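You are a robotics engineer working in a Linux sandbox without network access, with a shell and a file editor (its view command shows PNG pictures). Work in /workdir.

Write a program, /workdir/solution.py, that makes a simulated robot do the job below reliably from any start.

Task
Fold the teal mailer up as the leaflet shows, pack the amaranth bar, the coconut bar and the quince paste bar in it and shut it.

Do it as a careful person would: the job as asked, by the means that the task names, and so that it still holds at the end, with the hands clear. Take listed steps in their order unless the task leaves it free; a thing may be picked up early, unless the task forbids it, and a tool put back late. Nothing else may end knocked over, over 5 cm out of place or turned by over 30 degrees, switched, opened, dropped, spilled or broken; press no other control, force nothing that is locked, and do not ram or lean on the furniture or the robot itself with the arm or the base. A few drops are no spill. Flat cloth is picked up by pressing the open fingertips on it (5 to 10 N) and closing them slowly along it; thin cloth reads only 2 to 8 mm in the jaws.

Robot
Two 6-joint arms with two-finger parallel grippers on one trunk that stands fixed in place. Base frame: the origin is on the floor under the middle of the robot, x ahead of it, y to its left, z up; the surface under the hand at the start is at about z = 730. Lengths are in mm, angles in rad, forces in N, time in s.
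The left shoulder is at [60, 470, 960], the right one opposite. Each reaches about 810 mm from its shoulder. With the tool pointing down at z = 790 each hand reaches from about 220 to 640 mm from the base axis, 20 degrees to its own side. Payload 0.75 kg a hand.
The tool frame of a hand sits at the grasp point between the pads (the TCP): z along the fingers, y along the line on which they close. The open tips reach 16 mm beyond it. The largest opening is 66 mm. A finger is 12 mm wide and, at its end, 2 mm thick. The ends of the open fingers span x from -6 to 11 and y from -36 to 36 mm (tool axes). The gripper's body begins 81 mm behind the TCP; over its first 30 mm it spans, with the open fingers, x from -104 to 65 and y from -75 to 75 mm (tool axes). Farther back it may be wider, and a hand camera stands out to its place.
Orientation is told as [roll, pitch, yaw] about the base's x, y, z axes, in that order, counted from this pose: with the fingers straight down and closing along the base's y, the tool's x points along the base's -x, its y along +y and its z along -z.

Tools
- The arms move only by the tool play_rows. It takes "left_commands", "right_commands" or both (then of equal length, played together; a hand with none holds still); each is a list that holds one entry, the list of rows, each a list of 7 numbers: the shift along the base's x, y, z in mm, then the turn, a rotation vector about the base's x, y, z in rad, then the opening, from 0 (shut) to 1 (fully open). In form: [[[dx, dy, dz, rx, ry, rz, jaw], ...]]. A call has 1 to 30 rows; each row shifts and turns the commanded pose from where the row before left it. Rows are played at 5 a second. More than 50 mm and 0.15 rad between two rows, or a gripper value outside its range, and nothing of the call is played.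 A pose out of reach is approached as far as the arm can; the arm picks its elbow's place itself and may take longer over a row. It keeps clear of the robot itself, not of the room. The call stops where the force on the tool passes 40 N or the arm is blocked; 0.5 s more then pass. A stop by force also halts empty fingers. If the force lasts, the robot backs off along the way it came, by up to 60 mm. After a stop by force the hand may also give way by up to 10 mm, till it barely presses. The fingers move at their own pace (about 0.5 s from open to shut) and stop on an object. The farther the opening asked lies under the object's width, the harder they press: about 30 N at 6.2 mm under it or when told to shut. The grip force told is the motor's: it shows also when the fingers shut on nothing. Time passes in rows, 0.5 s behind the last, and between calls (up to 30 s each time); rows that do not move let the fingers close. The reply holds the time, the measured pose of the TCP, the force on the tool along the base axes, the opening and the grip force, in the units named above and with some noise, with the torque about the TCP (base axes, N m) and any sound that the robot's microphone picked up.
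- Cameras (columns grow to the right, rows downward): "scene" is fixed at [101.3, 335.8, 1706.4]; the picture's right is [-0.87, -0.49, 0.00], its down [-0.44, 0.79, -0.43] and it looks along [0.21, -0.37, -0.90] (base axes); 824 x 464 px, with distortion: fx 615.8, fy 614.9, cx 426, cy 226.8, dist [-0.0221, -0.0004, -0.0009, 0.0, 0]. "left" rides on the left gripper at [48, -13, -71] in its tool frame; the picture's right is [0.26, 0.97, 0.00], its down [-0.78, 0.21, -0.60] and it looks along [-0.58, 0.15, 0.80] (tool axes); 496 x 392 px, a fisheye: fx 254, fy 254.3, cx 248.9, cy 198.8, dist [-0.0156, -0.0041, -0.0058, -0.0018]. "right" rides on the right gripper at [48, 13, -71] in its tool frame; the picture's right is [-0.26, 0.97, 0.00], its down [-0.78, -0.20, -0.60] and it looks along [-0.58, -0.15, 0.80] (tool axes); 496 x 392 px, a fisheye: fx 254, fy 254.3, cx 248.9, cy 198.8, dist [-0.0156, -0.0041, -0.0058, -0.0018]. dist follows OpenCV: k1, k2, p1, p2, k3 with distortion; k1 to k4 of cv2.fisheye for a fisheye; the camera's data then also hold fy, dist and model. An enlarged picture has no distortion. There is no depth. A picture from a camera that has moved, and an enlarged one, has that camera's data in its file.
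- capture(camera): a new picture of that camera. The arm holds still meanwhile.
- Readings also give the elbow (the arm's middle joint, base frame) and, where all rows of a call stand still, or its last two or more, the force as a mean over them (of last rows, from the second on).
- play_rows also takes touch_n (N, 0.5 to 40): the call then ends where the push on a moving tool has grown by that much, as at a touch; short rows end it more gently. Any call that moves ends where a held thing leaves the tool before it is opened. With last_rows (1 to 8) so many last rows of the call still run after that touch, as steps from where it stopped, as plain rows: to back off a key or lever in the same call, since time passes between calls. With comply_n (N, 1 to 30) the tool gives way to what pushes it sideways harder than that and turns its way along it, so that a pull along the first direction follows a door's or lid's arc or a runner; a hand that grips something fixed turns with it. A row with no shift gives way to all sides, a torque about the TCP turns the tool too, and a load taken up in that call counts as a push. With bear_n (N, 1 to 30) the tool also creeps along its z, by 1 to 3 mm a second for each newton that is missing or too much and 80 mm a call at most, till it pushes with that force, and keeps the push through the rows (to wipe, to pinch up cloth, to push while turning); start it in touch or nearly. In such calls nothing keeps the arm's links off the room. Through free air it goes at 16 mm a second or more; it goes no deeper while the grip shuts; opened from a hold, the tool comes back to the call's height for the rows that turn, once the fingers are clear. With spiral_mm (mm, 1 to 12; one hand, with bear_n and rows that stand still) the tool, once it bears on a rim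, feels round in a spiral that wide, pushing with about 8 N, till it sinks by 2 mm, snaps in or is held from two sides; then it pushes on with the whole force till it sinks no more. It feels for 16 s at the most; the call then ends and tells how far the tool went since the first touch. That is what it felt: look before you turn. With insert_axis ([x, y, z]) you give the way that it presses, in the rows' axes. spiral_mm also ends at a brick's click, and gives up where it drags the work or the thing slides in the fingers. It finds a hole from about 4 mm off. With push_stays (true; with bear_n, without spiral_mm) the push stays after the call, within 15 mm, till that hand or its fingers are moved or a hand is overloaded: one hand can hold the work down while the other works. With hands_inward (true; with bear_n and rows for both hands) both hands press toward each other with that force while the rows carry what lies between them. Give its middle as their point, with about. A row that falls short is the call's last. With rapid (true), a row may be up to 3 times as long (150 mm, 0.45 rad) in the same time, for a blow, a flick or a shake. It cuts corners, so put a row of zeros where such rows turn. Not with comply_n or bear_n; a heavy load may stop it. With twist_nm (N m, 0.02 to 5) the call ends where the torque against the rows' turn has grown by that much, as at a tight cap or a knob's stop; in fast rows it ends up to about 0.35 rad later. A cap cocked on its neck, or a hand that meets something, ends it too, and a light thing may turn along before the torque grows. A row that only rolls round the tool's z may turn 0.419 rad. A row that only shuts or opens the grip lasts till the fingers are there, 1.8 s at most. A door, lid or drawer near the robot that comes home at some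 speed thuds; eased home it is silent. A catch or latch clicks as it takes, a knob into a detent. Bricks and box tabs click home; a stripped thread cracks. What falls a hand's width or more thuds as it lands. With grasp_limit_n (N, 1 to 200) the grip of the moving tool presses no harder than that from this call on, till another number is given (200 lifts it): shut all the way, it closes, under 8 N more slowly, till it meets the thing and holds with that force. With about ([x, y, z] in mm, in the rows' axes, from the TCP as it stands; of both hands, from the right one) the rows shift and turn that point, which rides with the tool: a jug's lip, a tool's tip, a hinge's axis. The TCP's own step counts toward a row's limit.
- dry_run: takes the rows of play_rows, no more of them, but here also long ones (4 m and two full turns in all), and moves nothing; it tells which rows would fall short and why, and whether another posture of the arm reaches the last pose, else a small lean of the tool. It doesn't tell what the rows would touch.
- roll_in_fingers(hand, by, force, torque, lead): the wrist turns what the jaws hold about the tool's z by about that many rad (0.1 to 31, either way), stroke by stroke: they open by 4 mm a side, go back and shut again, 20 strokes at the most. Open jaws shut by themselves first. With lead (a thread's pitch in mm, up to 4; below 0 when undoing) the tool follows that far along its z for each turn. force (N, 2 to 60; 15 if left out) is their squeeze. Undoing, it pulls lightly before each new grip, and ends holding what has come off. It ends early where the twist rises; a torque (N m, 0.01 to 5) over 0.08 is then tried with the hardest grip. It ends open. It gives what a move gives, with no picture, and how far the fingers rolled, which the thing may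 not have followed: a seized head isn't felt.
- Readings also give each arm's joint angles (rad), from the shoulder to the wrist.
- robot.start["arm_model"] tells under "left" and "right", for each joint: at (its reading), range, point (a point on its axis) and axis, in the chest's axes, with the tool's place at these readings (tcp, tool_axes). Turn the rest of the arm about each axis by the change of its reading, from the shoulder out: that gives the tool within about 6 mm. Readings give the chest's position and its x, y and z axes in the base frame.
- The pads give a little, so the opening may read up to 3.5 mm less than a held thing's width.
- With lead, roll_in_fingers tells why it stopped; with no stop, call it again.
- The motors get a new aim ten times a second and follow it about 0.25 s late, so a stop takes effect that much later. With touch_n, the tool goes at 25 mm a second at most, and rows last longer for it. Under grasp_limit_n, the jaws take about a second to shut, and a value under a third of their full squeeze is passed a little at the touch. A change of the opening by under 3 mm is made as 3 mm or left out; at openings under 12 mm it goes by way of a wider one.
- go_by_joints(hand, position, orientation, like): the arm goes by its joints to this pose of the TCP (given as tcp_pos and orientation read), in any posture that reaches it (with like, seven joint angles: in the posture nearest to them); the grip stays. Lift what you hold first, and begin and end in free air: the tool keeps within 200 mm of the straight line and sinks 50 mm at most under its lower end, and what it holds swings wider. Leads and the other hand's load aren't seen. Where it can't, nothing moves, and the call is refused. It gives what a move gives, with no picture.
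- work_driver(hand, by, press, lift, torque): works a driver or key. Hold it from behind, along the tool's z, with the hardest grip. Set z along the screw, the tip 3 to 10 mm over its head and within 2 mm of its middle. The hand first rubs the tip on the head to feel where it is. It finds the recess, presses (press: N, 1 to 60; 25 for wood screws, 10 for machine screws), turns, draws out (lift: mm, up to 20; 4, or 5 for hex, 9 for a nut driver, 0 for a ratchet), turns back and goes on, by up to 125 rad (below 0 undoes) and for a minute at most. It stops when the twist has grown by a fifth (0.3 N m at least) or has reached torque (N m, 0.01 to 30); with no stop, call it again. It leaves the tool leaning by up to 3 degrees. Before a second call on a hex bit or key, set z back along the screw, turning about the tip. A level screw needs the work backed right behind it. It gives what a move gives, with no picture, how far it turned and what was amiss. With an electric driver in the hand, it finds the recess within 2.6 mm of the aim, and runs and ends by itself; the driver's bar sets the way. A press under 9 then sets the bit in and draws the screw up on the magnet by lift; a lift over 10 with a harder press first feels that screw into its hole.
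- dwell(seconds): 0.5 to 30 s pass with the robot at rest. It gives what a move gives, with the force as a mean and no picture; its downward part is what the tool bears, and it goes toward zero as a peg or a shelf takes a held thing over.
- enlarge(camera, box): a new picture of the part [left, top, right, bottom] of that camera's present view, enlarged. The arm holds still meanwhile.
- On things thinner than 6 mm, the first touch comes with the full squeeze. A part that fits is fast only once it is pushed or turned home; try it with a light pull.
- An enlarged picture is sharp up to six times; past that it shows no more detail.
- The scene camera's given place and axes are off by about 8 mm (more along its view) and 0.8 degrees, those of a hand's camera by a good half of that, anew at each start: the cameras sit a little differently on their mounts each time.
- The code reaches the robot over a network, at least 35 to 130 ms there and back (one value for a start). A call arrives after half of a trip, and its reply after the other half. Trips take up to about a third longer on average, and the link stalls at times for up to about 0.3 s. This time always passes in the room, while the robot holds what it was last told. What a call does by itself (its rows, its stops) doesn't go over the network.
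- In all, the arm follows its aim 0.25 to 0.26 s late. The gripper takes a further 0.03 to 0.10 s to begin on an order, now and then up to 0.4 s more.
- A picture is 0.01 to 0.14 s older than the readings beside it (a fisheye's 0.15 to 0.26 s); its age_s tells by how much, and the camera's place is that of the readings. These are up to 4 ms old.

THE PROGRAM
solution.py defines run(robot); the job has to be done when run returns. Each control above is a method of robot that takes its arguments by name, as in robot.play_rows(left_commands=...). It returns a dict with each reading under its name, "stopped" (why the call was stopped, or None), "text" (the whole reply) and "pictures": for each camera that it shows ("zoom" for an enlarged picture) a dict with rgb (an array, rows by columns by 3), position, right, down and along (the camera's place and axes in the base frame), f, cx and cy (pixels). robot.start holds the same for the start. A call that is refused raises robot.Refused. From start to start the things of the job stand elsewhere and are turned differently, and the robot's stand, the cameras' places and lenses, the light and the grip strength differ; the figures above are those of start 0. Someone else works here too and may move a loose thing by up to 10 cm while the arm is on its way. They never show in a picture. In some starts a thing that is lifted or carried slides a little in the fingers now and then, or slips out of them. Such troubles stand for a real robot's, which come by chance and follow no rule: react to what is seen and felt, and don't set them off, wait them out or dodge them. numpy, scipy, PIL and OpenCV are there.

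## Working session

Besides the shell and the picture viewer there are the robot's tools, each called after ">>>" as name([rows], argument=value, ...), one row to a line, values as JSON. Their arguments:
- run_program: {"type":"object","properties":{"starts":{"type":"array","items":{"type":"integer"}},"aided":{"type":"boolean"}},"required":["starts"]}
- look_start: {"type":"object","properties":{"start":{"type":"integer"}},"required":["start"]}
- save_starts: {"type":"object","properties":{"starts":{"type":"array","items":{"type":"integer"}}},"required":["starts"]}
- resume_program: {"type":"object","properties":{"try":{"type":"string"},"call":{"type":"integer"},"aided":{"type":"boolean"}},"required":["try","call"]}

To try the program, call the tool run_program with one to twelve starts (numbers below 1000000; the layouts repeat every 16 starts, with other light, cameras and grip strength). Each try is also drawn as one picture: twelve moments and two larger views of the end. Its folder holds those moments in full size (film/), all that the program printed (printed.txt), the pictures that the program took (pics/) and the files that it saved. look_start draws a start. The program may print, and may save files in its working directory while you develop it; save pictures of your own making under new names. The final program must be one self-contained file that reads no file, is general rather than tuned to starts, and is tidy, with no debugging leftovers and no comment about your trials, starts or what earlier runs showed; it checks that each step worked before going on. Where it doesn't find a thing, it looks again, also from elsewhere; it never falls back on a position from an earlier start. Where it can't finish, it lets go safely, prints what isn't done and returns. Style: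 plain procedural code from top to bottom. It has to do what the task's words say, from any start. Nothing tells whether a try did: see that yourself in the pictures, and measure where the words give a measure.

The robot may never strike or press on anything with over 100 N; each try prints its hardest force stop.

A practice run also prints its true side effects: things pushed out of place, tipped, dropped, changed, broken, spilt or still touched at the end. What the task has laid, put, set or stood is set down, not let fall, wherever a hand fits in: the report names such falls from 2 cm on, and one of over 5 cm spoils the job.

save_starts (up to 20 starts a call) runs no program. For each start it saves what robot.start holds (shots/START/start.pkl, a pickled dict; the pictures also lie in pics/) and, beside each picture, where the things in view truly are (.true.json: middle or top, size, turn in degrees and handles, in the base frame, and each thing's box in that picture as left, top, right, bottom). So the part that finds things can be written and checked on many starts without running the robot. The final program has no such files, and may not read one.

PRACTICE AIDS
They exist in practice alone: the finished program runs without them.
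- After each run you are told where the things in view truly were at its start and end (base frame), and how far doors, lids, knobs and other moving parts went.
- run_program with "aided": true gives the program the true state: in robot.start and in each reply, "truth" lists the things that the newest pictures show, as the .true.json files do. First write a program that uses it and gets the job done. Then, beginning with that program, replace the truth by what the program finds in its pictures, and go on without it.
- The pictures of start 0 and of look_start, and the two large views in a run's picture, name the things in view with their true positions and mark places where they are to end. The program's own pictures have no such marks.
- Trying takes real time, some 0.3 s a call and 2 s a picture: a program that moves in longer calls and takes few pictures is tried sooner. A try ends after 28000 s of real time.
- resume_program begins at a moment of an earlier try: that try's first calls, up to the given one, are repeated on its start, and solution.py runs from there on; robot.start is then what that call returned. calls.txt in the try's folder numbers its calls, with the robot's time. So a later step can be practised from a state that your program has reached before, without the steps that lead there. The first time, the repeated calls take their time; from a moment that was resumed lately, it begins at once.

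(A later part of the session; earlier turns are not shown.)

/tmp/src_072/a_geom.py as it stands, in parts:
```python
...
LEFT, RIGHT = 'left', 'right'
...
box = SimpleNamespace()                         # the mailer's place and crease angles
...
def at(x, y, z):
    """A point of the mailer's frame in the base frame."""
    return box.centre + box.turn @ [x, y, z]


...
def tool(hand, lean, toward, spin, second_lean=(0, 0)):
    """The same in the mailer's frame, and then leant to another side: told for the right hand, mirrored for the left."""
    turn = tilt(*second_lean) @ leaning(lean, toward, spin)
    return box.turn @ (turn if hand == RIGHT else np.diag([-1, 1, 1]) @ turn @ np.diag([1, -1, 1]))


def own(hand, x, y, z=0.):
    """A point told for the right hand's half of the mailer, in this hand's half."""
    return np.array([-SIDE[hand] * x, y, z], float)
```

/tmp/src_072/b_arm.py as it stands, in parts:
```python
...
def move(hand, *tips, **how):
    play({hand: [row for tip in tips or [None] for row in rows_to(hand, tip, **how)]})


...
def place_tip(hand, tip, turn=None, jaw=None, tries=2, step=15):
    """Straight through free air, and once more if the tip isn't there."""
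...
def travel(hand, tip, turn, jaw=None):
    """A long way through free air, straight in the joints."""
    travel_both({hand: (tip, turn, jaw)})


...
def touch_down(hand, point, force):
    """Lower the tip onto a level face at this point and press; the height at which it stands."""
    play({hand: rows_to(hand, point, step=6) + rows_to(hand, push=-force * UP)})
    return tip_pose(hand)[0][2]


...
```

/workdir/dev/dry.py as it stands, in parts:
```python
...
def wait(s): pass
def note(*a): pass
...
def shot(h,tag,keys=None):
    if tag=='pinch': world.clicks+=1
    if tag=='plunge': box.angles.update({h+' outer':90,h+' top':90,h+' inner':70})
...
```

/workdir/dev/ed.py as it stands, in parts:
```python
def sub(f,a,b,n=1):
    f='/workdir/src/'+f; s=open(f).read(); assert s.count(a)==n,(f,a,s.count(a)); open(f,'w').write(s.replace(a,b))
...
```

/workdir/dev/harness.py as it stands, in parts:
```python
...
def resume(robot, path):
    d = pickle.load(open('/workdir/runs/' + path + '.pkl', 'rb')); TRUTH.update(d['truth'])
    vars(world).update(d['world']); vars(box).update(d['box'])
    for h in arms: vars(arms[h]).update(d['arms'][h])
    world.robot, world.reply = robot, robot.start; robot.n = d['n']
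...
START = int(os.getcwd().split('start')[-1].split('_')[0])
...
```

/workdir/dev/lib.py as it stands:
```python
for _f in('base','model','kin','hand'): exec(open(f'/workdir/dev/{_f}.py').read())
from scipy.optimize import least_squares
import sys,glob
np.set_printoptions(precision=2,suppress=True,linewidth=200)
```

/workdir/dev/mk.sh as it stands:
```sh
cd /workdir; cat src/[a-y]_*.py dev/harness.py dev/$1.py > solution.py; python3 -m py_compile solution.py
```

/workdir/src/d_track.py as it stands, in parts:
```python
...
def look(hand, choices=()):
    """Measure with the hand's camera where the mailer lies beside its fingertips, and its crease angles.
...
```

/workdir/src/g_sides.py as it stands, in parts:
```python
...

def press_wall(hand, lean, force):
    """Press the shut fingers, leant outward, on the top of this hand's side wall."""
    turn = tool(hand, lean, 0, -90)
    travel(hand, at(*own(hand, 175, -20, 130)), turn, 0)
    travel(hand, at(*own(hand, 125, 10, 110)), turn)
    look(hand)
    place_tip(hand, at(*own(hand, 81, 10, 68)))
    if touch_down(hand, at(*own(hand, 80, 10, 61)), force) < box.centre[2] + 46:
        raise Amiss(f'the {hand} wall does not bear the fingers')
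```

```bash
cd /workdir; cp -r src /tmp/src_074; cat > dev/h2.py <<'E'
exec(open('/workdir/dev/ed.py').read())
import sys
sub('g_sides.py',"""def press_wall(hand, lean, force):
    \"\"\"Press the shut fingers, leant outward, on the top of this hand's side wall.\"\"\"
    turn = tool(hand, lean, 0, -90)
    travel(hand, at(*own(hand, 175, -20, 130)), turn, 0)""","""def press_wall(hand, lean, force):
    \"\"\"Press the shut fingers, leant outward, on the top of this hand's side wall.\"\"\"
    turn = tool(hand, float(os.environ['L']), float(os.environ['T']), float(os.environ['SP']))
    travel(hand, at(*own(hand, 175, -20, 130)), turn, float(os.environ['J']))""")
E
python3 dev/h2.py; sh dev/mk.sh g1; for v in "40 0 -90 0" "50 0 180 .6" "42 0 180 .6" "55 0 0 .6" "45 0 0 .6" "45 0 -135 0" "45 0 -45 0"; do set -- $v; echo "== $v"; L=$1 T=$2 SP=$3 J=$4 S=17 python3 dev/dry.py -1 22 | cut -c1-190; done; cp /tmp/src_074/g_sides.py src/
```

```text
== 40 0 -90 0
22 l L1610 press_wall>travel body (99, '') fing (61, 'left wing') hand 99 low 99 plat 99 q2 0.45 q5 0.65 q46 1.0
22 l L1610 press_wall>place_tip>move body (53, 'rail/left wing') fing (7, 'left top') hand 99 low 90 plat 99 q2 0.61 q5 0.58 q46 1.1
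22 l L1610 press_wall>touch_down body (48, 'rail/left wing') fing (0, 'left top') hand 99 low 83 plat 99 q2 0.63 q5 0.57 q46 1.1
22 r L1613 tip_lid>travel body (99, '') fing (63, 'lid') hand 99 low 87 plat 99 q2 0.96 q5 1.30 q46 1.1
22 r L1613 tip_lid>place_tip>move body (35, 'rail/tuck') fing (18, 'lid') hand 99 low 38 plat 99 q2 1.07 q5 1.24 q46 1.2
22 r L1613 tip_lid>move body (28, 'housing/tuck') fing (-8, 'tuck') hand 99 low 45 plat 99 q2 1.04 q5 1.06 q46 1.5
22 r L1613 tip_lid>draw_back>move body (64, 'rail/right wing') fing (11, 'right wing') hand 99 low 99 plat 99 q2 0.62 q5 1.14 q46 1.3
22 r L1615 travel body (99, '') fing (54, 'lid') hand 99 low 99 plat 99 q2 0.53 q5 1.31 q46 1.1
22 r L1616 travel body (88, 'cube/lid') fing (27, 'lid') hand 94 low 99 plat 99 q2 0.69 q5 1.49 q46 1.1
22 r L1619 place_tip>move body (42, 'cube/lid') fing (0, 'lid') hand 90 low 99 plat 99 q2 0.75 q5 1.38 q46 1.0
22 r L1622 move body (15, 'rail/lid') fing (-10, 'lid') hand 25 low 99 plat 55 q2 0.73 q5 0.69 q46 1.0
22 r L1628 move body (15, 'rail/lid') fing (-10, 'lid') hand 28 low 99 plat 60 q2 0.60 q5 0.80 q46 0.5
22 r L1631 move body (15, 'rail/lid') fing (-10, 'lid') hand 28 low 99 plat 60 q2 0.60 q5 0.80 q46 0.5
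22 r L1632 lift>move body (21, 'rail/lid') fing (-9, 'lid') hand 28 low 99 plat 61 q2 0.59 q5 0.81 q46 0.5
22 r L1633 draw_back>move body (60, 'rail/tuck') fing (-6, 'tuck') hand 44 low 99 plat 74 q2 0.51 q5 0.90 q46 0.5
22 l L1638 move body (85, 'cube/left outer') fing (0, 'left top') hand 88 low 83 plat 99 q2 0.63 q5 0.57 q46 1.1
22 l L1639 move body (94, 'cube/left outer') fing (7, 'left outer') hand 75 low 89 plat 99 q2 0.60 q5 0.58 q46 1.1
22 l L1641 stand_aside body (99, '') fing (95, 'left top') hand 99 low 99 plat 99 q2 0.37 q5 0.75 q46 0.9
22 r L1641 stand_aside body (99, '') fing (99, '') hand 99 low 99 plat 99 q2 0.35 q5 1.06 q46 0.5
== 50 0 180 .6
22 l L1610 press_wall>travel body (99, '') fing (54, 'left wing') hand 99 low 93 plat 92 q2 0.47 q5 0.70 q46 1.4
22 l L1610 press_wall>place_tip>move body (59, 'cube/left wing') fing (4, 'left outer') hand 99 low 51 plat 99 q2 0.63 q5 0.64 q46 1.5
22 l L1610 press_wall>touch_down body (54, 'cube/left wing') fing (-2, 'left outer') hand 99 low 44 plat 99 q2 0.65 q5 0.64 q46 1.5
22 r L1613 tip_lid>travel body (99, '') fing (63, 'lid') hand 99 low 87 plat 99 q2 0.96 q5 1.30 q46 1.1
22 r L1613 tip_lid>place_tip>move body (35, 'rail/tuck') fing (18, 'lid') hand 99 low 38 plat 99 q2 1.07 q5 1.24 q46 1.2
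22 r L1613 tip_lid>move body (28, 'housing/tuck') fing (-8, 'tuck') hand 99 low 45 plat 99 q2 1.04 q5 1.06 q46 1.5
22 r L1613 tip_lid>draw_back>move body (64, 'rail/right wing') fing (11, 'right wing') hand 99 low 99 plat 99 q2 0.62 q5 1.14 q46 1.3
22 r L1615 travel body (99, '') fing (54, 'lid') hand 99 low 99 plat 99 q2 0.53 q5 1.31 q46 1.1
22 r L1616 travel body (88, 'cube/lid') fing (27, 'lid') hand 99 low 99 plat 99 q2 0.69 q5 1.49 q46 1.1
22 r L1619 place_tip>move body (42, 'cube/lid') fing (0, 'lid') hand 97 low 99 plat 99 q2 0.75 q5 1.38 q46 1.0
22 r L1622 move body (15, 'rail/lid') fing (-10, 'lid') hand 52 low 99 plat 55 q2 0.73 q5 0.69 q46 1.0
22 r L1628 move body (15, 'rail/lid') fing (-10, 'lid') hand 52 low 99 plat 60 q2 0.60 q5 0.80 q46 0.5
22 r L1631 move body (15, 'rail/lid') fing (-10, 'lid') hand 52 low 99 plat 60 q2 0.60 q5 0.80 q46 0.5
22 r L1632 lift>move body (21, 'rail/lid') fing (-9, 'lid') hand 54 low 99 plat 61 q2 0.59 q5 0.81 q46 0.5
22 r L1633 draw_back>move body (60, 'rail/tuck') fing (-6, 'tuck') hand 77 low 99 plat 74 q2 0.51 q5 0.90 q46 0.5
22 l L1638 move body (87, 'rail/left outer') fing (-2, 'left outer') hand 99 low 44 plat 99 q2 0.65 q5 0.64 q46 1.5
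22 l L1639 move body (97, 'rail/left outer') fing (6, 'left outer') hand 99 low 50 plat 99 q2 0.63 q5 0.65 q46 1.5
22 l L1641 stand_aside body (99, '') fing (88, 'left top') hand 99 low 99 plat 99 q2 0.40 q5 0.77 q46 1.2
22 r L1641 stand_aside body (99, '') fing (99, '') hand 99 low 99 plat 99 q2 0.35 q5 1.06 q46 0.5
== 42 0 180 .6
22 l L1610 press_wall>travel body (99, '') fing (53, 'left wing') hand 99 low 99 plat 94 q2 0.45 q5 0.65 q46 1.3
22 l L1610 press_wall>place_tip>move body (52, 'cube/left wing') fing (4, 'left outer') hand 99 low 74 plat 99 q2 0.61 q5 0.58 q46 1.3
22 l L1610 press_wall>touch_down body (47, 'cube/left wing') fing (-2, 'left outer') hand 99 low 67 plat 99 q2 0.62 q5 0.57 q46 1.3
22 r L1613 tip_lid>travel body (99, '') fing (63, 'lid') hand 99 low 87 plat 99 q2 0.96 q5 1.30 q46 1.1
22 r L1613 tip_lid>place_tip>move body (35, 'rail/tuck') fing (18, 'lid') hand 99 low 38 plat 99 q2 1.07 q5 1.24 q46 1.2
22 r L1613 tip_lid>move body (28, 'housing/tuck') fing (-8, 'tuck') hand 99 low 45 plat 99 q2 1.04 q5 1.06 q46 1.5
22 r L1613 tip_lid>draw_back>move body (64, 'rail/right wing') fing (11, 'right wing') hand 99 low 99 plat 99 q2 0.62 q5 1.14 q46 1.3
22 r L1615 travel body (99, '') fing (54, 'lid') hand 99 low 99 plat 99 q2 0.53 q5 1.31 q46 1.1
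22 r L1616 travel body (88, 'cube/lid') fing (27, 'lid') hand 99 low 99 plat 99 q2 0.69 q5 1.49 q46 1.1
22 r L1619 place_tip>move body (42, 'cube/lid') fing (0, 'lid') hand 97 low 99 plat 99 q2 0.75 q5 1.38 q46 1.0
22 r L1622 move body (15, 'rail/lid') fing (-10, 'lid') hand 45 low 99 plat 55 q2 0.73 q5 0.69 q46 1.0
22 r L1628 move body (15, 'rail/lid') fing (-10, 'lid') hand 45 low 99 plat 60 q2 0.60 q5 0.80 q46 0.5
22 r L1631 move body (15, 'rail/lid') fing (-10, 'lid') hand 45 low 99 plat 60 q2 0.60 q5 0.80 q46 0.5
22 r L1632 lift>move body (21, 'rail/lid') fing (-9, 'lid') hand 48 low 99 plat 61 q2 0.59 q5 0.81 q46 0.5
22 r L1633 draw_back>move body (60, 'rail/tuck') fing (-6, 'tuck') hand 69 low 99 plat 74 q2 0.51 q5 0.90 q46 0.5
22 l L1638 move body (88, 'rail/left outer') fing (-2, 'left outer') hand 99 low 67 plat 99 q2 0.62 q5 0.57 q46 1.3
22 l L1639 move body (97, 'rail/left outer') fing (7, 'left outer') hand 99 low 72 plat 99 q2 0.60 q5 0.58 q46 1.4
22 l L1641 stand_aside body (99, '') fing (92, 'left top') hand 99 low 99 plat 99 q2 0.37 q5 0.74 q46 1.3
22 r L1641 stand_aside body (99, '') fing (99, '') hand 99 low 99 plat 99 q2 0.35 q5 1.06 q46 0.5
== 55 0 0 .6
22 l L1610 press_wall>travel body (99, '') fing (54, 'left wing') hand 99 low 99 plat 86 q2 0.49 q5 0.76 q46 2.3
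22 l L1610 press_wall>place_tip>move body (70, 'rail/left wing') fing (3, 'left outer') hand 99 low 70 plat 99 q2 0.65 q5 0.70 q46 2.3
22 l L1610 press_wall>touch_down body (69, 'rail/left wing') fing (-2, 'left outer') hand 99 low 63 plat 99 q2 0.67 q5 0.70 q46 2.3
22 r L1613 tip_lid>travel body (99, '') fing (63, 'lid') hand 99 low 87 plat 99 q2 0.96 q5 1.30 q46 1.1
22 r L1613 tip_lid>place_tip>move body (35, 'rail/tuck') fing (18, 'lid') hand 99 low 38 plat 99 q2 1.07 q5 1.24 q46 1.2
22 r L1613 tip_lid>move body (28, 'housing/tuck') fing (-8, 'tuck') hand 99 low 45 plat 99 q2 1.04 q5 1.06 q46 1.5
22 r L1613 tip_lid>draw_back>move body (64, 'rail/right wing') fing (11, 'right wing') hand 99 low 99 plat 99 q2 0.62 q5 1.14 q46 1.3
22 r L1615 travel body (99, '') fing (54, 'lid') hand 99 low 99 plat 99 q2 0.53 q5 1.31 q46 1.1
22 r L1616 travel body (88, 'cube/lid') fing (27, 'lid') hand 99 low 99 plat 99 q2 0.69 q5 1.49 q46 1.1
22 r L1619 place_tip>move body (42, 'cube/lid') fing (0, 'lid') hand 88 low 99 plat 99 q2 0.75 q5 1.38 q46 1.0
22 r L1622 move body (15, 'rail/lid') fing (-10, 'lid') hand 24 low 99 plat 55 q2 0.73 q5 0.69 q46 1.0
22 r L1628 move body (15, 'rail/lid') fing (-10, 'lid') hand 30 low 99 plat 60 q2 0.60 q5 0.80 q46 0.5
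22 r L1631 move body (15, 'rail/lid') fing (-10, 'lid') hand 30 low 99 plat 60 q2 0.60 q5 0.80 q46 0.5
22 r L1632 lift>move body (21, 'rail/lid') fing (-9, 'lid') hand 25 low 99 plat 61 q2 0.59 q5 0.81 q46 0.5
22 r L1633 draw_back>move body (60, 'rail/tuck') fing (-6, 'tuck') hand 28 low 99 plat 74 q2 0.51 q5 0.90 q46 0.5
22 l L1638 move body (87, 'rail/left outer') fing (-2, 'left outer') hand 67 low 63 plat 99 q2 0.67 q5 0.70 q46 2.3
22 l L1639 move body (96, 'rail/left outer') fing (6, 'left outer') hand 64 low 69 plat 99 q2 0.64 q5 0.71 q46 2.3
22 l L1641 stand_aside body (99, '') fing (81, 'left top') hand 99 low 99 plat 99 q2 0.43 q5 0.80 q46 2.1
22 r L1641 stand_aside body (99, '') fing (99, '') hand 99 low 99 plat 99 q2 0.35 q5 1.06 q46 0.5
== 45 0 0 .6
22 l L1610 press_wall>travel body (99, '') fing (53, 'left wing') hand 99 low 99 plat 92 q2 0.45 q5 0.66 q46 2.0
22 l L1610 press_wall>place_tip>move body (58, 'rail/left wing') fing (4, 'left outer') hand 99 low 88 plat 99 q2 0.61 q5 0.59 q46 1.9
22 l L1610 press_wall>touch_down body (56, 'rail/left wing') fing (-2, 'left outer') hand 99 low 81 plat 99 q2 0.63 q5 0.59 q46 1.9
22 r L1613 tip_lid>travel body (99, '') fing (63, 'lid') hand 99 low 87 plat 99 q2 0.96 q5 1.30 q46 1.1
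22 r L1613 tip_lid>place_tip>move body (35, 'rail/tuck') fing (18, 'lid') hand 99 low 38 plat 99 q2 1.07 q5 1.24 q46 1.2
22 r L1613 tip_lid>move body (28, 'housing/tuck') fing (-8, 'tuck') hand 99 low 45 plat 99 q2 1.04 q5 1.06 q46 1.5
22 r L1613 tip_lid>draw_back>move body (64, 'rail/right wing') fing (11, 'right wing') hand 99 low 99 plat 99 q2 0.62 q5 1.14 q46 1.3
22 r L1615 travel body (99, '') fing (54, 'lid') hand 99 low 99 plat 99 q2 0.53 q5 1.31 q46 1.1
22 r L1616 travel body (88, 'cube/lid') fing (27, 'lid') hand 91 low 99 plat 99 q2 0.69 q5 1.49 q46 1.1
22 r L1619 place_tip>move body (42, 'cube/lid') fing (0, 'lid') hand 68 low 99 plat 99 q2 0.75 q5 1.38 q46 1.0
22 r L1622 move body (15, 'rail/lid') fing (-10, 'lid') hand 6 low 99 plat 55 q2 0.73 q5 0.69 q46 1.0
22 r L1628 move body (15, 'rail/lid') fing (-10, 'lid') hand 25 low 99 plat 60 q2 0.60 q5 0.80 q46 0.5
22 r L1631 move body (15, 'rail/lid') fing (-10, 'lid') hand 25 low 99 plat 60 q2 0.60 q5 0.80 q46 0.5
22 r L1632 lift>move body (21, 'rail/lid') fing (-9, 'lid') hand 22 low 99 plat 61 q2 0.59 q5 0.81 q46 0.5
22 r L1633 draw_back>move body (60, 'rail/tuck') fing (-6, 'tuck') hand 24 low 99 plat 74 q2 0.51 q5 0.90 q46 0.5
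22 l L1638 move body (88, 'rail/left outer') fing (-2, 'left outer') hand 46 low 81 plat 99 q2 0.63 q5 0.59 q46 1.9
22 l L1639 move body (97, 'rail/left outer') fing (7, 'left outer') hand 46 low 87 plat 99 q2 0.60 q5 0.60 q46 1.9
22 l L1641 stand_aside body (99, '') fing (84, 'left outer') hand 99 low 99 plat 99 q2 0.39 q5 0.71 q46 1.7
22 r L1641 stand_aside body (99, '') fing (99, '') hand 99 low 99 plat 99 q2 0.35 q5 1.06 q46 0.5
== 45 0 -135 0
22 l L1610 press_wall>travel body (99, '') fing (63, 'left wing') hand 99 low 99 plat 99 q2 0.46 q5 0.67 q46 1.2
22 l L1610 press_wall>place_tip>move body (46, 'rail/left wing') fing (4, 'left outer') hand 99 low 77 plat 99 q2 0.62 q5 0.60 q46 1.3
22 l L1610 press_wall>touch_down body (42, 'rail/left wing') fing (-2, 'left outer') hand 99 low 70 plat 99 q2 0.64 q5 0.59 q46 1.3
22 r L1613 tip_lid>travel body (99, '') fing (63, 'lid') hand 99 low 87 plat 99 q2 0.96 q5 1.30 q46 1.1
22 r L1613 tip_lid>place_tip>move body (35, 'rail/tuck') fing (18, 'lid') hand 99 low 38 plat 99 q2 1.07 q5 1.24 q46 1.2
22 r L1613 tip_lid>move body (28, 'housing/tuck') fing (-8, 'tuck') hand 99 low 45 plat 99 q2 1.04 q5 1.06 q46 1.5
22 r L1613 tip_lid>draw_back>move body (64, 'rail/right wing') fing (11, 'right wing') hand 99 low 99 plat 99 q2 0.62 q5 1.14 q46 1.3
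22 r L1615 travel body (99, '') fing (54, 'lid') hand 99 low 99 plat 99 q2 0.53 q5 1.31 q46 1.1
22 r L1616 travel body (88, 'cube/lid') fing (27, 'lid') hand 99 low 99 plat 99 q2 0.69 q5 1.49 q46 1.1
22 r L1619 place_tip>move body (42, 'cube/lid') fing (0, 'lid') hand 96 low 99 plat 99 q2 0.75 q5 1.38 q46 1.0
22 r L1622 move body (15, 'rail/lid') fing (-10, 'lid') hand 26 low 99 plat 55 q2 0.73 q5 0.69 q46 1.0
22 r L1628 move body (15, 'rail/lid') fing (-10, 'lid') hand 26 low 99 plat 60 q2 0.60 q5 0.80 q46 0.5
22 r L1631 move body (15, 'rail/lid') fing (-10, 'lid') hand 26 low 99 plat 60 q2 0.60 q5 0.80 q46 0.5
22 r L1632 lift>move body (21, 'rail/lid') fing (-9, 'lid') hand 28 low 99 plat 61 q2 0.59 q5 0.81 q46 0.5
22 r L1633 draw_back>move body (60, 'rail/tuck') fing (-6, 'tuck') hand 57 low 99 plat 74 q2 0.51 q5 0.90 q46 0.5
22 l L1638 move body (88, 'rail/left outer') fing (-2, 'left outer') hand 99 low 70 plat 99 q2 0.64 q5 0.59 q46 1.3
22 l L1639 move body (97, 'rail/left outer') fing (7, 'left outer') hand 92 low 76 plat 99 q2 0.61 q5 0.60 q46 1.3
22 l L1641 stand_aside body (99, '') fing (91, 'left outer') hand 99 low 99 plat 99 q2 0.38 q5 0.75 q46 1.1
22 r L1641 stand_aside body (99, '') fing (99, '') hand 99 low 99 plat 99 q2 0.35 q5 1.06 q46 0.5
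== 45 0 -45 0
22 l L1610 press_wall>travel body (99, '') fing (61, 'left wing') hand 99 low 99 plat 97 q2 0.45 q5 0.67 q46 1.2
22 l L1610 press_wall>place_tip>move body (54, 'housing/tuck') fing (4, 'left top') hand 99 low 87 plat 99 q2 0.61 q5 0.60 q46 1.3
22 l L1610 press_wall>touch_down body (49, 'housing/tuck') fing (-2, 'left top') hand 99 low 80 plat 99 q2 0.63 q5 0.59 q46 1.3
22 r L1613 tip_lid>travel body (99, '') fing (63, 'lid') hand 99 low 87 plat 99 q2 0.96 q5 1.30 q46 1.1
22 r L1613 tip_lid>place_tip>move body (35, 'rail/tuck') fing (18, 'lid') hand 99 low 38 plat 99 q2 1.07 q5 1.24 q46 1.2
22 r L1613 tip_lid>move body (28, 'housing/tuck') fing (-8, 'tuck') hand 99 low 45 plat 99 q2 1.04 q5 1.06 q46 1.5
22 r L1613 tip_lid>draw_back>move body (64, 'rail/right wing') fing (11, 'right wing') hand 99 low 99 plat 99 q2 0.62 q5 1.14 q46 1.3
22 r L1615 travel body (99, '') fing (54, 'lid') hand 99 low 99 plat 99 q2 0.53 q5 1.31 q46 1.1
22 r L1616 travel body (88, 'cube/lid') fing (27, 'lid') hand 99 low 99 plat 99 q2 0.69 q5 1.49 q46 1.1
22 r L1619 place_tip>move body (42, 'cube/lid') fing (0, 'lid') hand 67 low 99 plat 99 q2 0.75 q5 1.38 q46 1.0
22 r L1622 move body (15, 'rail/lid') fing (-10, 'lid') hand 11 low 99 plat 55 q2 0.73 q5 0.69 q46 1.0
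22 r L1628 move body (15, 'rail/lid') fing (-10, 'lid') hand 11 low 99 plat 60 q2 0.60 q5 0.80 q46 0.5
22 r L1631 move body (15, 'rail/lid') fing (-10, 'lid') hand 11 low 99 plat 60 q2 0.60 q5 0.80 q46 0.5
22 r L1632 lift>move body (21, 'rail/lid') fing (-9, 'lid') hand 14 low 99 plat 61 q2 0.59 q5 0.81 q46 0.5
22 r L1633 draw_back>move body (60, 'rail/tuck') fing (-6, 'tuck') hand 43 low 99 plat 74 q2 0.51 q5 0.90 q46 0.5
22 l L1638 move body (85, 'cube/left outer') fing (-2, 'left top') hand 94 low 80 plat 99 q2 0.63 q5 0.59 q46 1.3
22 l L1639 move body (94, 'cube/left outer') fing (7, 'left outer') hand 80 low 86 plat 99 q2 0.61 q5 0.60 q46 1.3
22 l L1641 stand_aside body (99, '') fing (87, 'left top') hand 99 low 99 plat 99 q2 0.39 q5 0.73 q46 1.1
22 r L1641 stand_aside body (99, '') fing (99, '') hand 99 low 99 plat 99 q2 0.35 q5 1.06 q46 0.5
```

```bash
cd /workdir; sed -n '/def boxes/,/def _pp/p' dev/pl.py | head -50; cat > dev/g4.py <<'E'
def state(tag):
    shot(LEFT, tag, ['left top']); m = TRUTH['teal mailer']; note('      z', m['centre'][2], 'tilt', m['tilt'])
    return m['tilt'] > 1 or m['centre'][2] > 732.5
def trial(tag, lean, spin, jaw, force, x=80, z=61, wait_s=20, open_first=0):
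    note('== TRIAL', tag, lean, spin, jaw, force)
    turn = tool(LEFT, lean, 0, spin)
    travel(LEFT, at(-175, -20, 130), turn, jaw)
    travel(LEFT, at(-125, 10, 110), turn)
    look(LEFT)
    place_tip(LEFT, at(-x - 1, 10, z + 7))
    touch_down(LEFT, at(-x, 10, z), force)
    state('holding')
    for dy in (-3, 2, 0):
        move(LEFT, push=box.turn @ [0, dy, -force]); wait(wait_s / 3)
    state('held')
    move(LEFT, push=np.zeros(3))
    if open_first:
        move(LEFT, at(-x - 1, 10, z + 3), jaw=open_first, step=3)
        state('opened')
    move(LEFT, at(-x - 6, 10, z + 12), step=6)
    if state('lifted'):
        note('   STUCK')
        move(LEFT, at(-x, 10, z + 2), step=6); state('lowered')
        move(LEFT, at(-x - 1, 10, z + 5), jaw=jaw + .15, step=3); state('opened')
        move(LEFT, at(-x - 20, 10, z + 18), step=6)
        if state('lifted again'):
            note('   STILL STUCK'); move(LEFT, at(-x - 20, 10, z + 2), jaw=.6, step=6); state('lowered'); move(LEFT, at(-x - 45, 10, z + 10), step=6); state('pulled')
    move(LEFT, at(-135, 10, 120), step=12)
def body(robot):
    resume(robot, f'074_start{START}/s22')
    trial('C', 36, 180, .6, 14, 83, 62)
    trial('C2', 36, 180, .6, 22, 83, 62)
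    trial('D', 40, -90, 0, 12)
    trial('B', 40, -90, 0, 20)
    trial('A', 68, -90, 0, 14)
    trial('A2', 68, -90, 0, 14, open_first=.15)
    trial('A3', 68, -90, 0, 8)
E
sh dev/mk.sh g4
```

```text
def boxes(h):
    s=-SIDE[h]
    return np.array([[-21,21,-75,75,-98,-73],[-40,30,-22,22,-135,-85],[-114,-62,-24,24,-137,-94],[-65,-38,-15,15,-134,-110],[42,64,13*s-13,13*s+13,-92,-70],[20,45,7*s-8,7*s+8,-90,-82],[-32,32,-32,32,-200,-135],[-45,45,-45,45,-255,-200]],float)
BN=['rail','motor','housing','bracket','cube','stalk','wrist','wrist2']
def body_d(h,q):
    B=boxes(h); d=np.maximum(B[None,:,0::2]-q[:,None],q[:,None]-B[None,:,1::2])
    return np.linalg.norm(np.maximum(d,0),axis=2)+np.minimum(d.max(2),0)
def fing_d(q,w,s):
    a=17.3-q[:,2]; ac=np.clip(a,0,90); y=q[:,1]*s-w/2
    dx=np.maximum((np.maximum(-1.55-.339*ac,-26)-q[:,0])*.95,(q[:,0]-np.minimum(8.5+.209*ac+np.clip(ac-52,0,10),30))*.98)
    dy=np.maximum(np.minimum(.088*ac,6)-y,(y-np.minimum(1+.408*ac,27))*.93); dz=np.maximum(-a,a-90)
    d=np.column_stack([dx,dy,dz]); return np.linalg.norm(np.maximum(d,0),axis=1)+np.minimum(d.max(1),0)
def _pp():
```

>>> resume_program(try="074_start64", call=601, aided=true)

```text
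start 64: the program ran to its end; ended at 1466 s after 127 calls; force stops 0; side effects: none; picture: runs/075_start64/film.png
truly, at the start (base frame, mm): teal mailer middle [243.0, -29.0, 731.0], turned -93.0 degrees; amaranth bar middle [468.0, 235.0, 738.0], turned 36.0 degrees; teal mailer inside top [247.0, -29.0, 733.0], turned -93.0 degrees; coconut bar middle [345.0, 233.0, 738.0], turned -76.0 degrees; quince paste bar middle [437.0, 145.0, 738.0], turned -8.0 degrees; teal mailer back wall middle [324.0, -34.0, 731.0], turned to -0.0 degrees (shut 90.0, open 0.0); teal mailer left inner wall middle [253.0, 148.0, 731.0], turned to -0.0 degrees (shut 90.0, open 0.0); teal mailer left back ear middle [328.0, 69.0, 731.0], turned to 0.0 degrees (shut 90.0, open 0.0); teal mailer left wall top middle [251.0, 116.0, 731.0], turned to -0.0 degrees (shut 90.0, open 0.0); teal mailer lid middle [404.0, -38.0, 731.0], turned to -0.0 degrees (shut 90.0, open 0.0); teal mailer right back ear middle [317.0, -136.0, 731.0], turned to 0.0 degrees (shut 90.0, open 0.0); teal mailer left outer wall middle [249.0, 84.0, 731.0], turned to -0.0 degrees (shut 90.0, open 0.0); teal mailer right outer wall middle [237.0, -142.0, 731.0], turned to -0.0 degrees (shut 90.0, open 0.0); teal mailer front wall middle [163.0, -25.0, 731.0], turned to -0.0 degrees (shut 90.0, open 0.0); teal mailer left lid wing middle [409.0, 55.0, 731.0], turned to 0.0 degrees (shut 90.0, open 0.0); teal mailer right lid wing middle [399.0, -131.0, 731.0], turned to 0.0 degrees (shut 90.0, open 0.0)
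truly, at the end (base frame, mm): teal mailer middle [383.0, -23.0, 731.0], turned -88.0 degrees; amaranth bar middle [379.0, -28.0, 773.0], turned -88.0 degrees; teal mailer inside top [387.0, -23.0, 733.0], turned -88.0 degrees; coconut bar middle [375.0, -25.0, 741.0], turned -88.0 degrees; quince paste bar middle [377.0, -28.0, 757.0], turned -88.0 degrees; teal mailer left wall top middle [379.0, 57.0, 790.0], turned to 94.8 degrees (shut 90.0, open 0.0); teal mailer left lid wing middle [454.0, 51.0, 840.0], turned to 93.7 degrees (shut 90.0, open 0.0); teal mailer left outer wall middle [379.0, 60.0, 761.0], turned to 89.5 degrees (shut 90.0, open 0.0); teal mailer left back ear middle [409.0, 58.0, 760.0], turned to 89.4 degrees (shut 90.0, open 0.0); teal mailer left inner wall middle [379.0, 53.0, 761.0], turned to 84.5 degrees (shut 90.0, open 0.0); teal mailer left front ear middle [350.0, 56.0, 760.0], turned to 89.4 degrees (shut 90.0, open 0.0); teal mailer lid middle [472.0, -19.0, 824.0], turned to -47.1 degrees (shut 90.0, open 0.0); teal mailer back wall middle [434.0, -21.0, 761.0], turned to 89.4 degrees (shut 90.0, open 0.0); teal mailer tuck flap middle [497.0, -18.0, 881.0], turned to 73.0 degrees (shut 90.0, open 0.0); teal mailer front wall middle [331.0, -25.0, 761.0], turned to 89.5 degrees (shut 90.0, open 0.0); teal mailer right lid wing middle [460.0, -90.0, 840.0], turned to 95.2 degrees (shut 90.0, open 0.0)
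truly, parts that move: teal mailer back wall turns from 90 (shut) to 0 (open) degrees: -0 at the start, -0 to 95 on the way, 89.4 at the end; teal mailer left inner wall turns from 90 (shut) to 0 (open) degrees: -0 at the start, -0 to 109 on the way, 84.5 at the end; teal mailer left back ear turns from 90 (shut) to 0 (open) degrees: 0 at the start, -15.5 to 151.9 on the way, 89.4 at the end; teal mailer left wall top turns from 90 (shut) to 0 (open) degrees: -0 at the start, -0.1 to 94.9 on the way, 94.8 at the end; teal mailer lid turns from 90 (shut) to 0 (open) degrees: -0 at the start, -82.5 to 26.8 on the way, -47.1 at the end; teal mailer right back ear turns from 90 (shut) to 0 (open) degrees: 0 at the start, -2.4 to 143.8 on the way, 89.4 at the end; teal mailer left outer wall turns from 90 (shut) to 0 (open) degrees: -0 at the start, -0 to 90.5 on the way, 89.5 at the end; teal mailer right outer wall turns from 90 (shut) to 0 (open) degrees: -0 at the start, -0 to 90.5 on the way, 89.6 at the end
```

```bash
cd /workdir; cut -c1-150 runs/075_start64/log.txt
```

```text
== TRIAL C 36 180 0.6 14
[605 t=1213]  look l 101 0.98 [ 2  0 -1] (388,-27,-88,t0)  | err 
[609 t=1217]   holding Ltop=81 (388,-27,-88,t0) tip [-86   7  56] miss [-3 -3 -6] F [ 2  4 16] w 39.2
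      z 732.0 tilt 0
[616 t=1242]   held Ltop=81 (388,-28,-88,t0) tip [-93   1  50] miss [-10  -9 -12] F [1 2 0] w 39.2
      z 731.0 tilt 0
[619 t=1245]   lifted Ltop=81 (388,-28,-88,t0) tip [-89  10  74] miss [0 0 0] F [ 4  4 -2] w 39.2
      z 731.0 tilt 0
== TRIAL C2 36 180 0.6 22
[623 t=1249]  look l 101 0.98 [ 0  0 -1] (388,-28,-88,t0)  | err 
[627 t=1253]   holding Ltop=81 (388,-28,-88,t0) tip [-100   -2   31] miss [-17 -12 -31] F [1 0 0] w 39.2
      z 731.0 tilt 0
[634 t=1278]   held Ltop=81 (388,-28,-88,t0) tip [-100   -6   32] miss [-17 -16 -30] F [ 2  1 -2] w 39.2
      z 731.0 tilt 0
[637 t=1281]   lifted Ltop=81 (388,-30,-88,t0) tip [-90  10  72] miss [-1  0 -2] F [ 3  3 -3] w 39.2
      z 731.0 tilt 0
== TRIAL D 40 -90 0 12
[641 t=1288]  look l 111 0.97 [-4  0  0] (388,-30,-88,t0)  | err 
[645 t=1292]   holding Ltop=86 Linner=94 (388,-30,-88,t0) tip [-80  11  61] miss [0 1 0] F [ 1  2 19] w 0.0
      z 732.0 tilt 0
[652 t=1316]   held Ltop=86 (387,-28,-89,t0) tip [-86   9  59] miss [-6 -1 -2] F [1 5 4] w 0.0
      z 731.0 tilt 0
[655 t=1319]   lifted Ltop=86 (387,-29,-88,t0) tip [-86   9  70] miss [ 0 -1 -3] F [ 5  4 -3] w 0.0
      z 731.0 tilt 0
== TRIAL B 40 -90 0 20
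[659 t=1323]  look l 111 0.87 [1 1 0] (387,-29,-88,t0)  | err 
[663 t=1328]   holding Ltop=89 Linner=90 (387,-29,-88,t0) tip [-81  10  61] miss [-1  0  0] F [ 5  5 24] w 0.0
      z 732.0 tilt 0
[670 t=1352]   held Ltop=95 Linner=84 (385,-27,-88,t2) tip [-84   8  60] miss [-4 -2 -1] F [ 4  4 13] w 0.0
      z 734.0 tilt 2
[673 t=1356]   lifted Ltop=95 lid=-47 (385,-26,-88,t0) tip [-86  10  70] miss [ 0  0 -3] F [ 3  3 -3] w 0.0
      z 732.0 tilt 0
== TRIAL A 68 -90 0 14
[677 t=1361]  look l 156 0.98 [4 4 1] (385,-26,-88,t0)  | err Ltop=-14 Linner=14
[681 t=1366]   holding Ltop=95 (385,-26,-88,t0) tip [-81   9  61] miss [-1 -1  0] F [ 1  0 21] w 0.0
      z 732.0 tilt 0
[688 t=1390]   held Ltop=95 (385,-25,-88,t0) tip [-81   8  61] miss [-1 -2  0] F [2 1 7] w 0.0
      z 731.0 tilt 0
[691 t=1393]   lifted Ltop=95 (385,-25,-88,t0) tip [-85  11  74] miss [1 1 1] F [ 3  3 -4] w 0.0
      z 732.0 tilt 0
== TRIAL A2 68 -90 0 14
[695 t=1397]  look l 146 0.98 [0 0 1] (385,-25,-88,t0)  | err Ltop=-14 Linner=14
[698 t=1401]   holding Ltop=95 (385,-25,-88,t0) tip [-79  10  61] miss [1 0 0] F [ 4  4 20] w 0.0
      z 732.0 tilt 0
[705 t=1425]   held Ltop=95 (384,-24,-88,t2) tip [-83  12  61] miss [-3  2  0] F [4 4 8] w 0.0
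      z 735.0 tilt 2
[708 t=1428]   opened Ltop=95 (384,-24,-88,t0) tip [-79  10  67] miss [2 0 3] F [ 2  3 -4] w 10.2
      z 732.0 tilt 0
[710 t=1430]   lifted Ltop=95 (384,-24,-88,t0) tip [-85   9  73] miss [ 1 -1  0] F [ 4  3 -4] w 10.2
      z 732.0 tilt 0
== TRIAL A3 68 -90 0 8
[714 t=1434]  look l 155 0.98 [2 2 1] (384,-24,-88,t0)  | err Ltop=-14 Linner=14
[717 t=1437]   holding Ltop=95 (384,-24,-88,t0) tip [-80   9  61] miss [ 0 -1  0] F [ 5  5 13] w 0.0
      z 732.0 tilt 0
[724 t=1462]   held Ltop=95 (383,-23,-88,t0) tip [-82   4  61] miss [-2 -6  0] F [1 3 1] w 0.0
      z 731.0 tilt 0
[727 t=1464]   lifted Ltop=95 (383,-23,-88,t0) tip [-87  10  73] miss [-1  0  0] F [ 3  3 -4] w 0.0
      z 731.0 tilt 0
```

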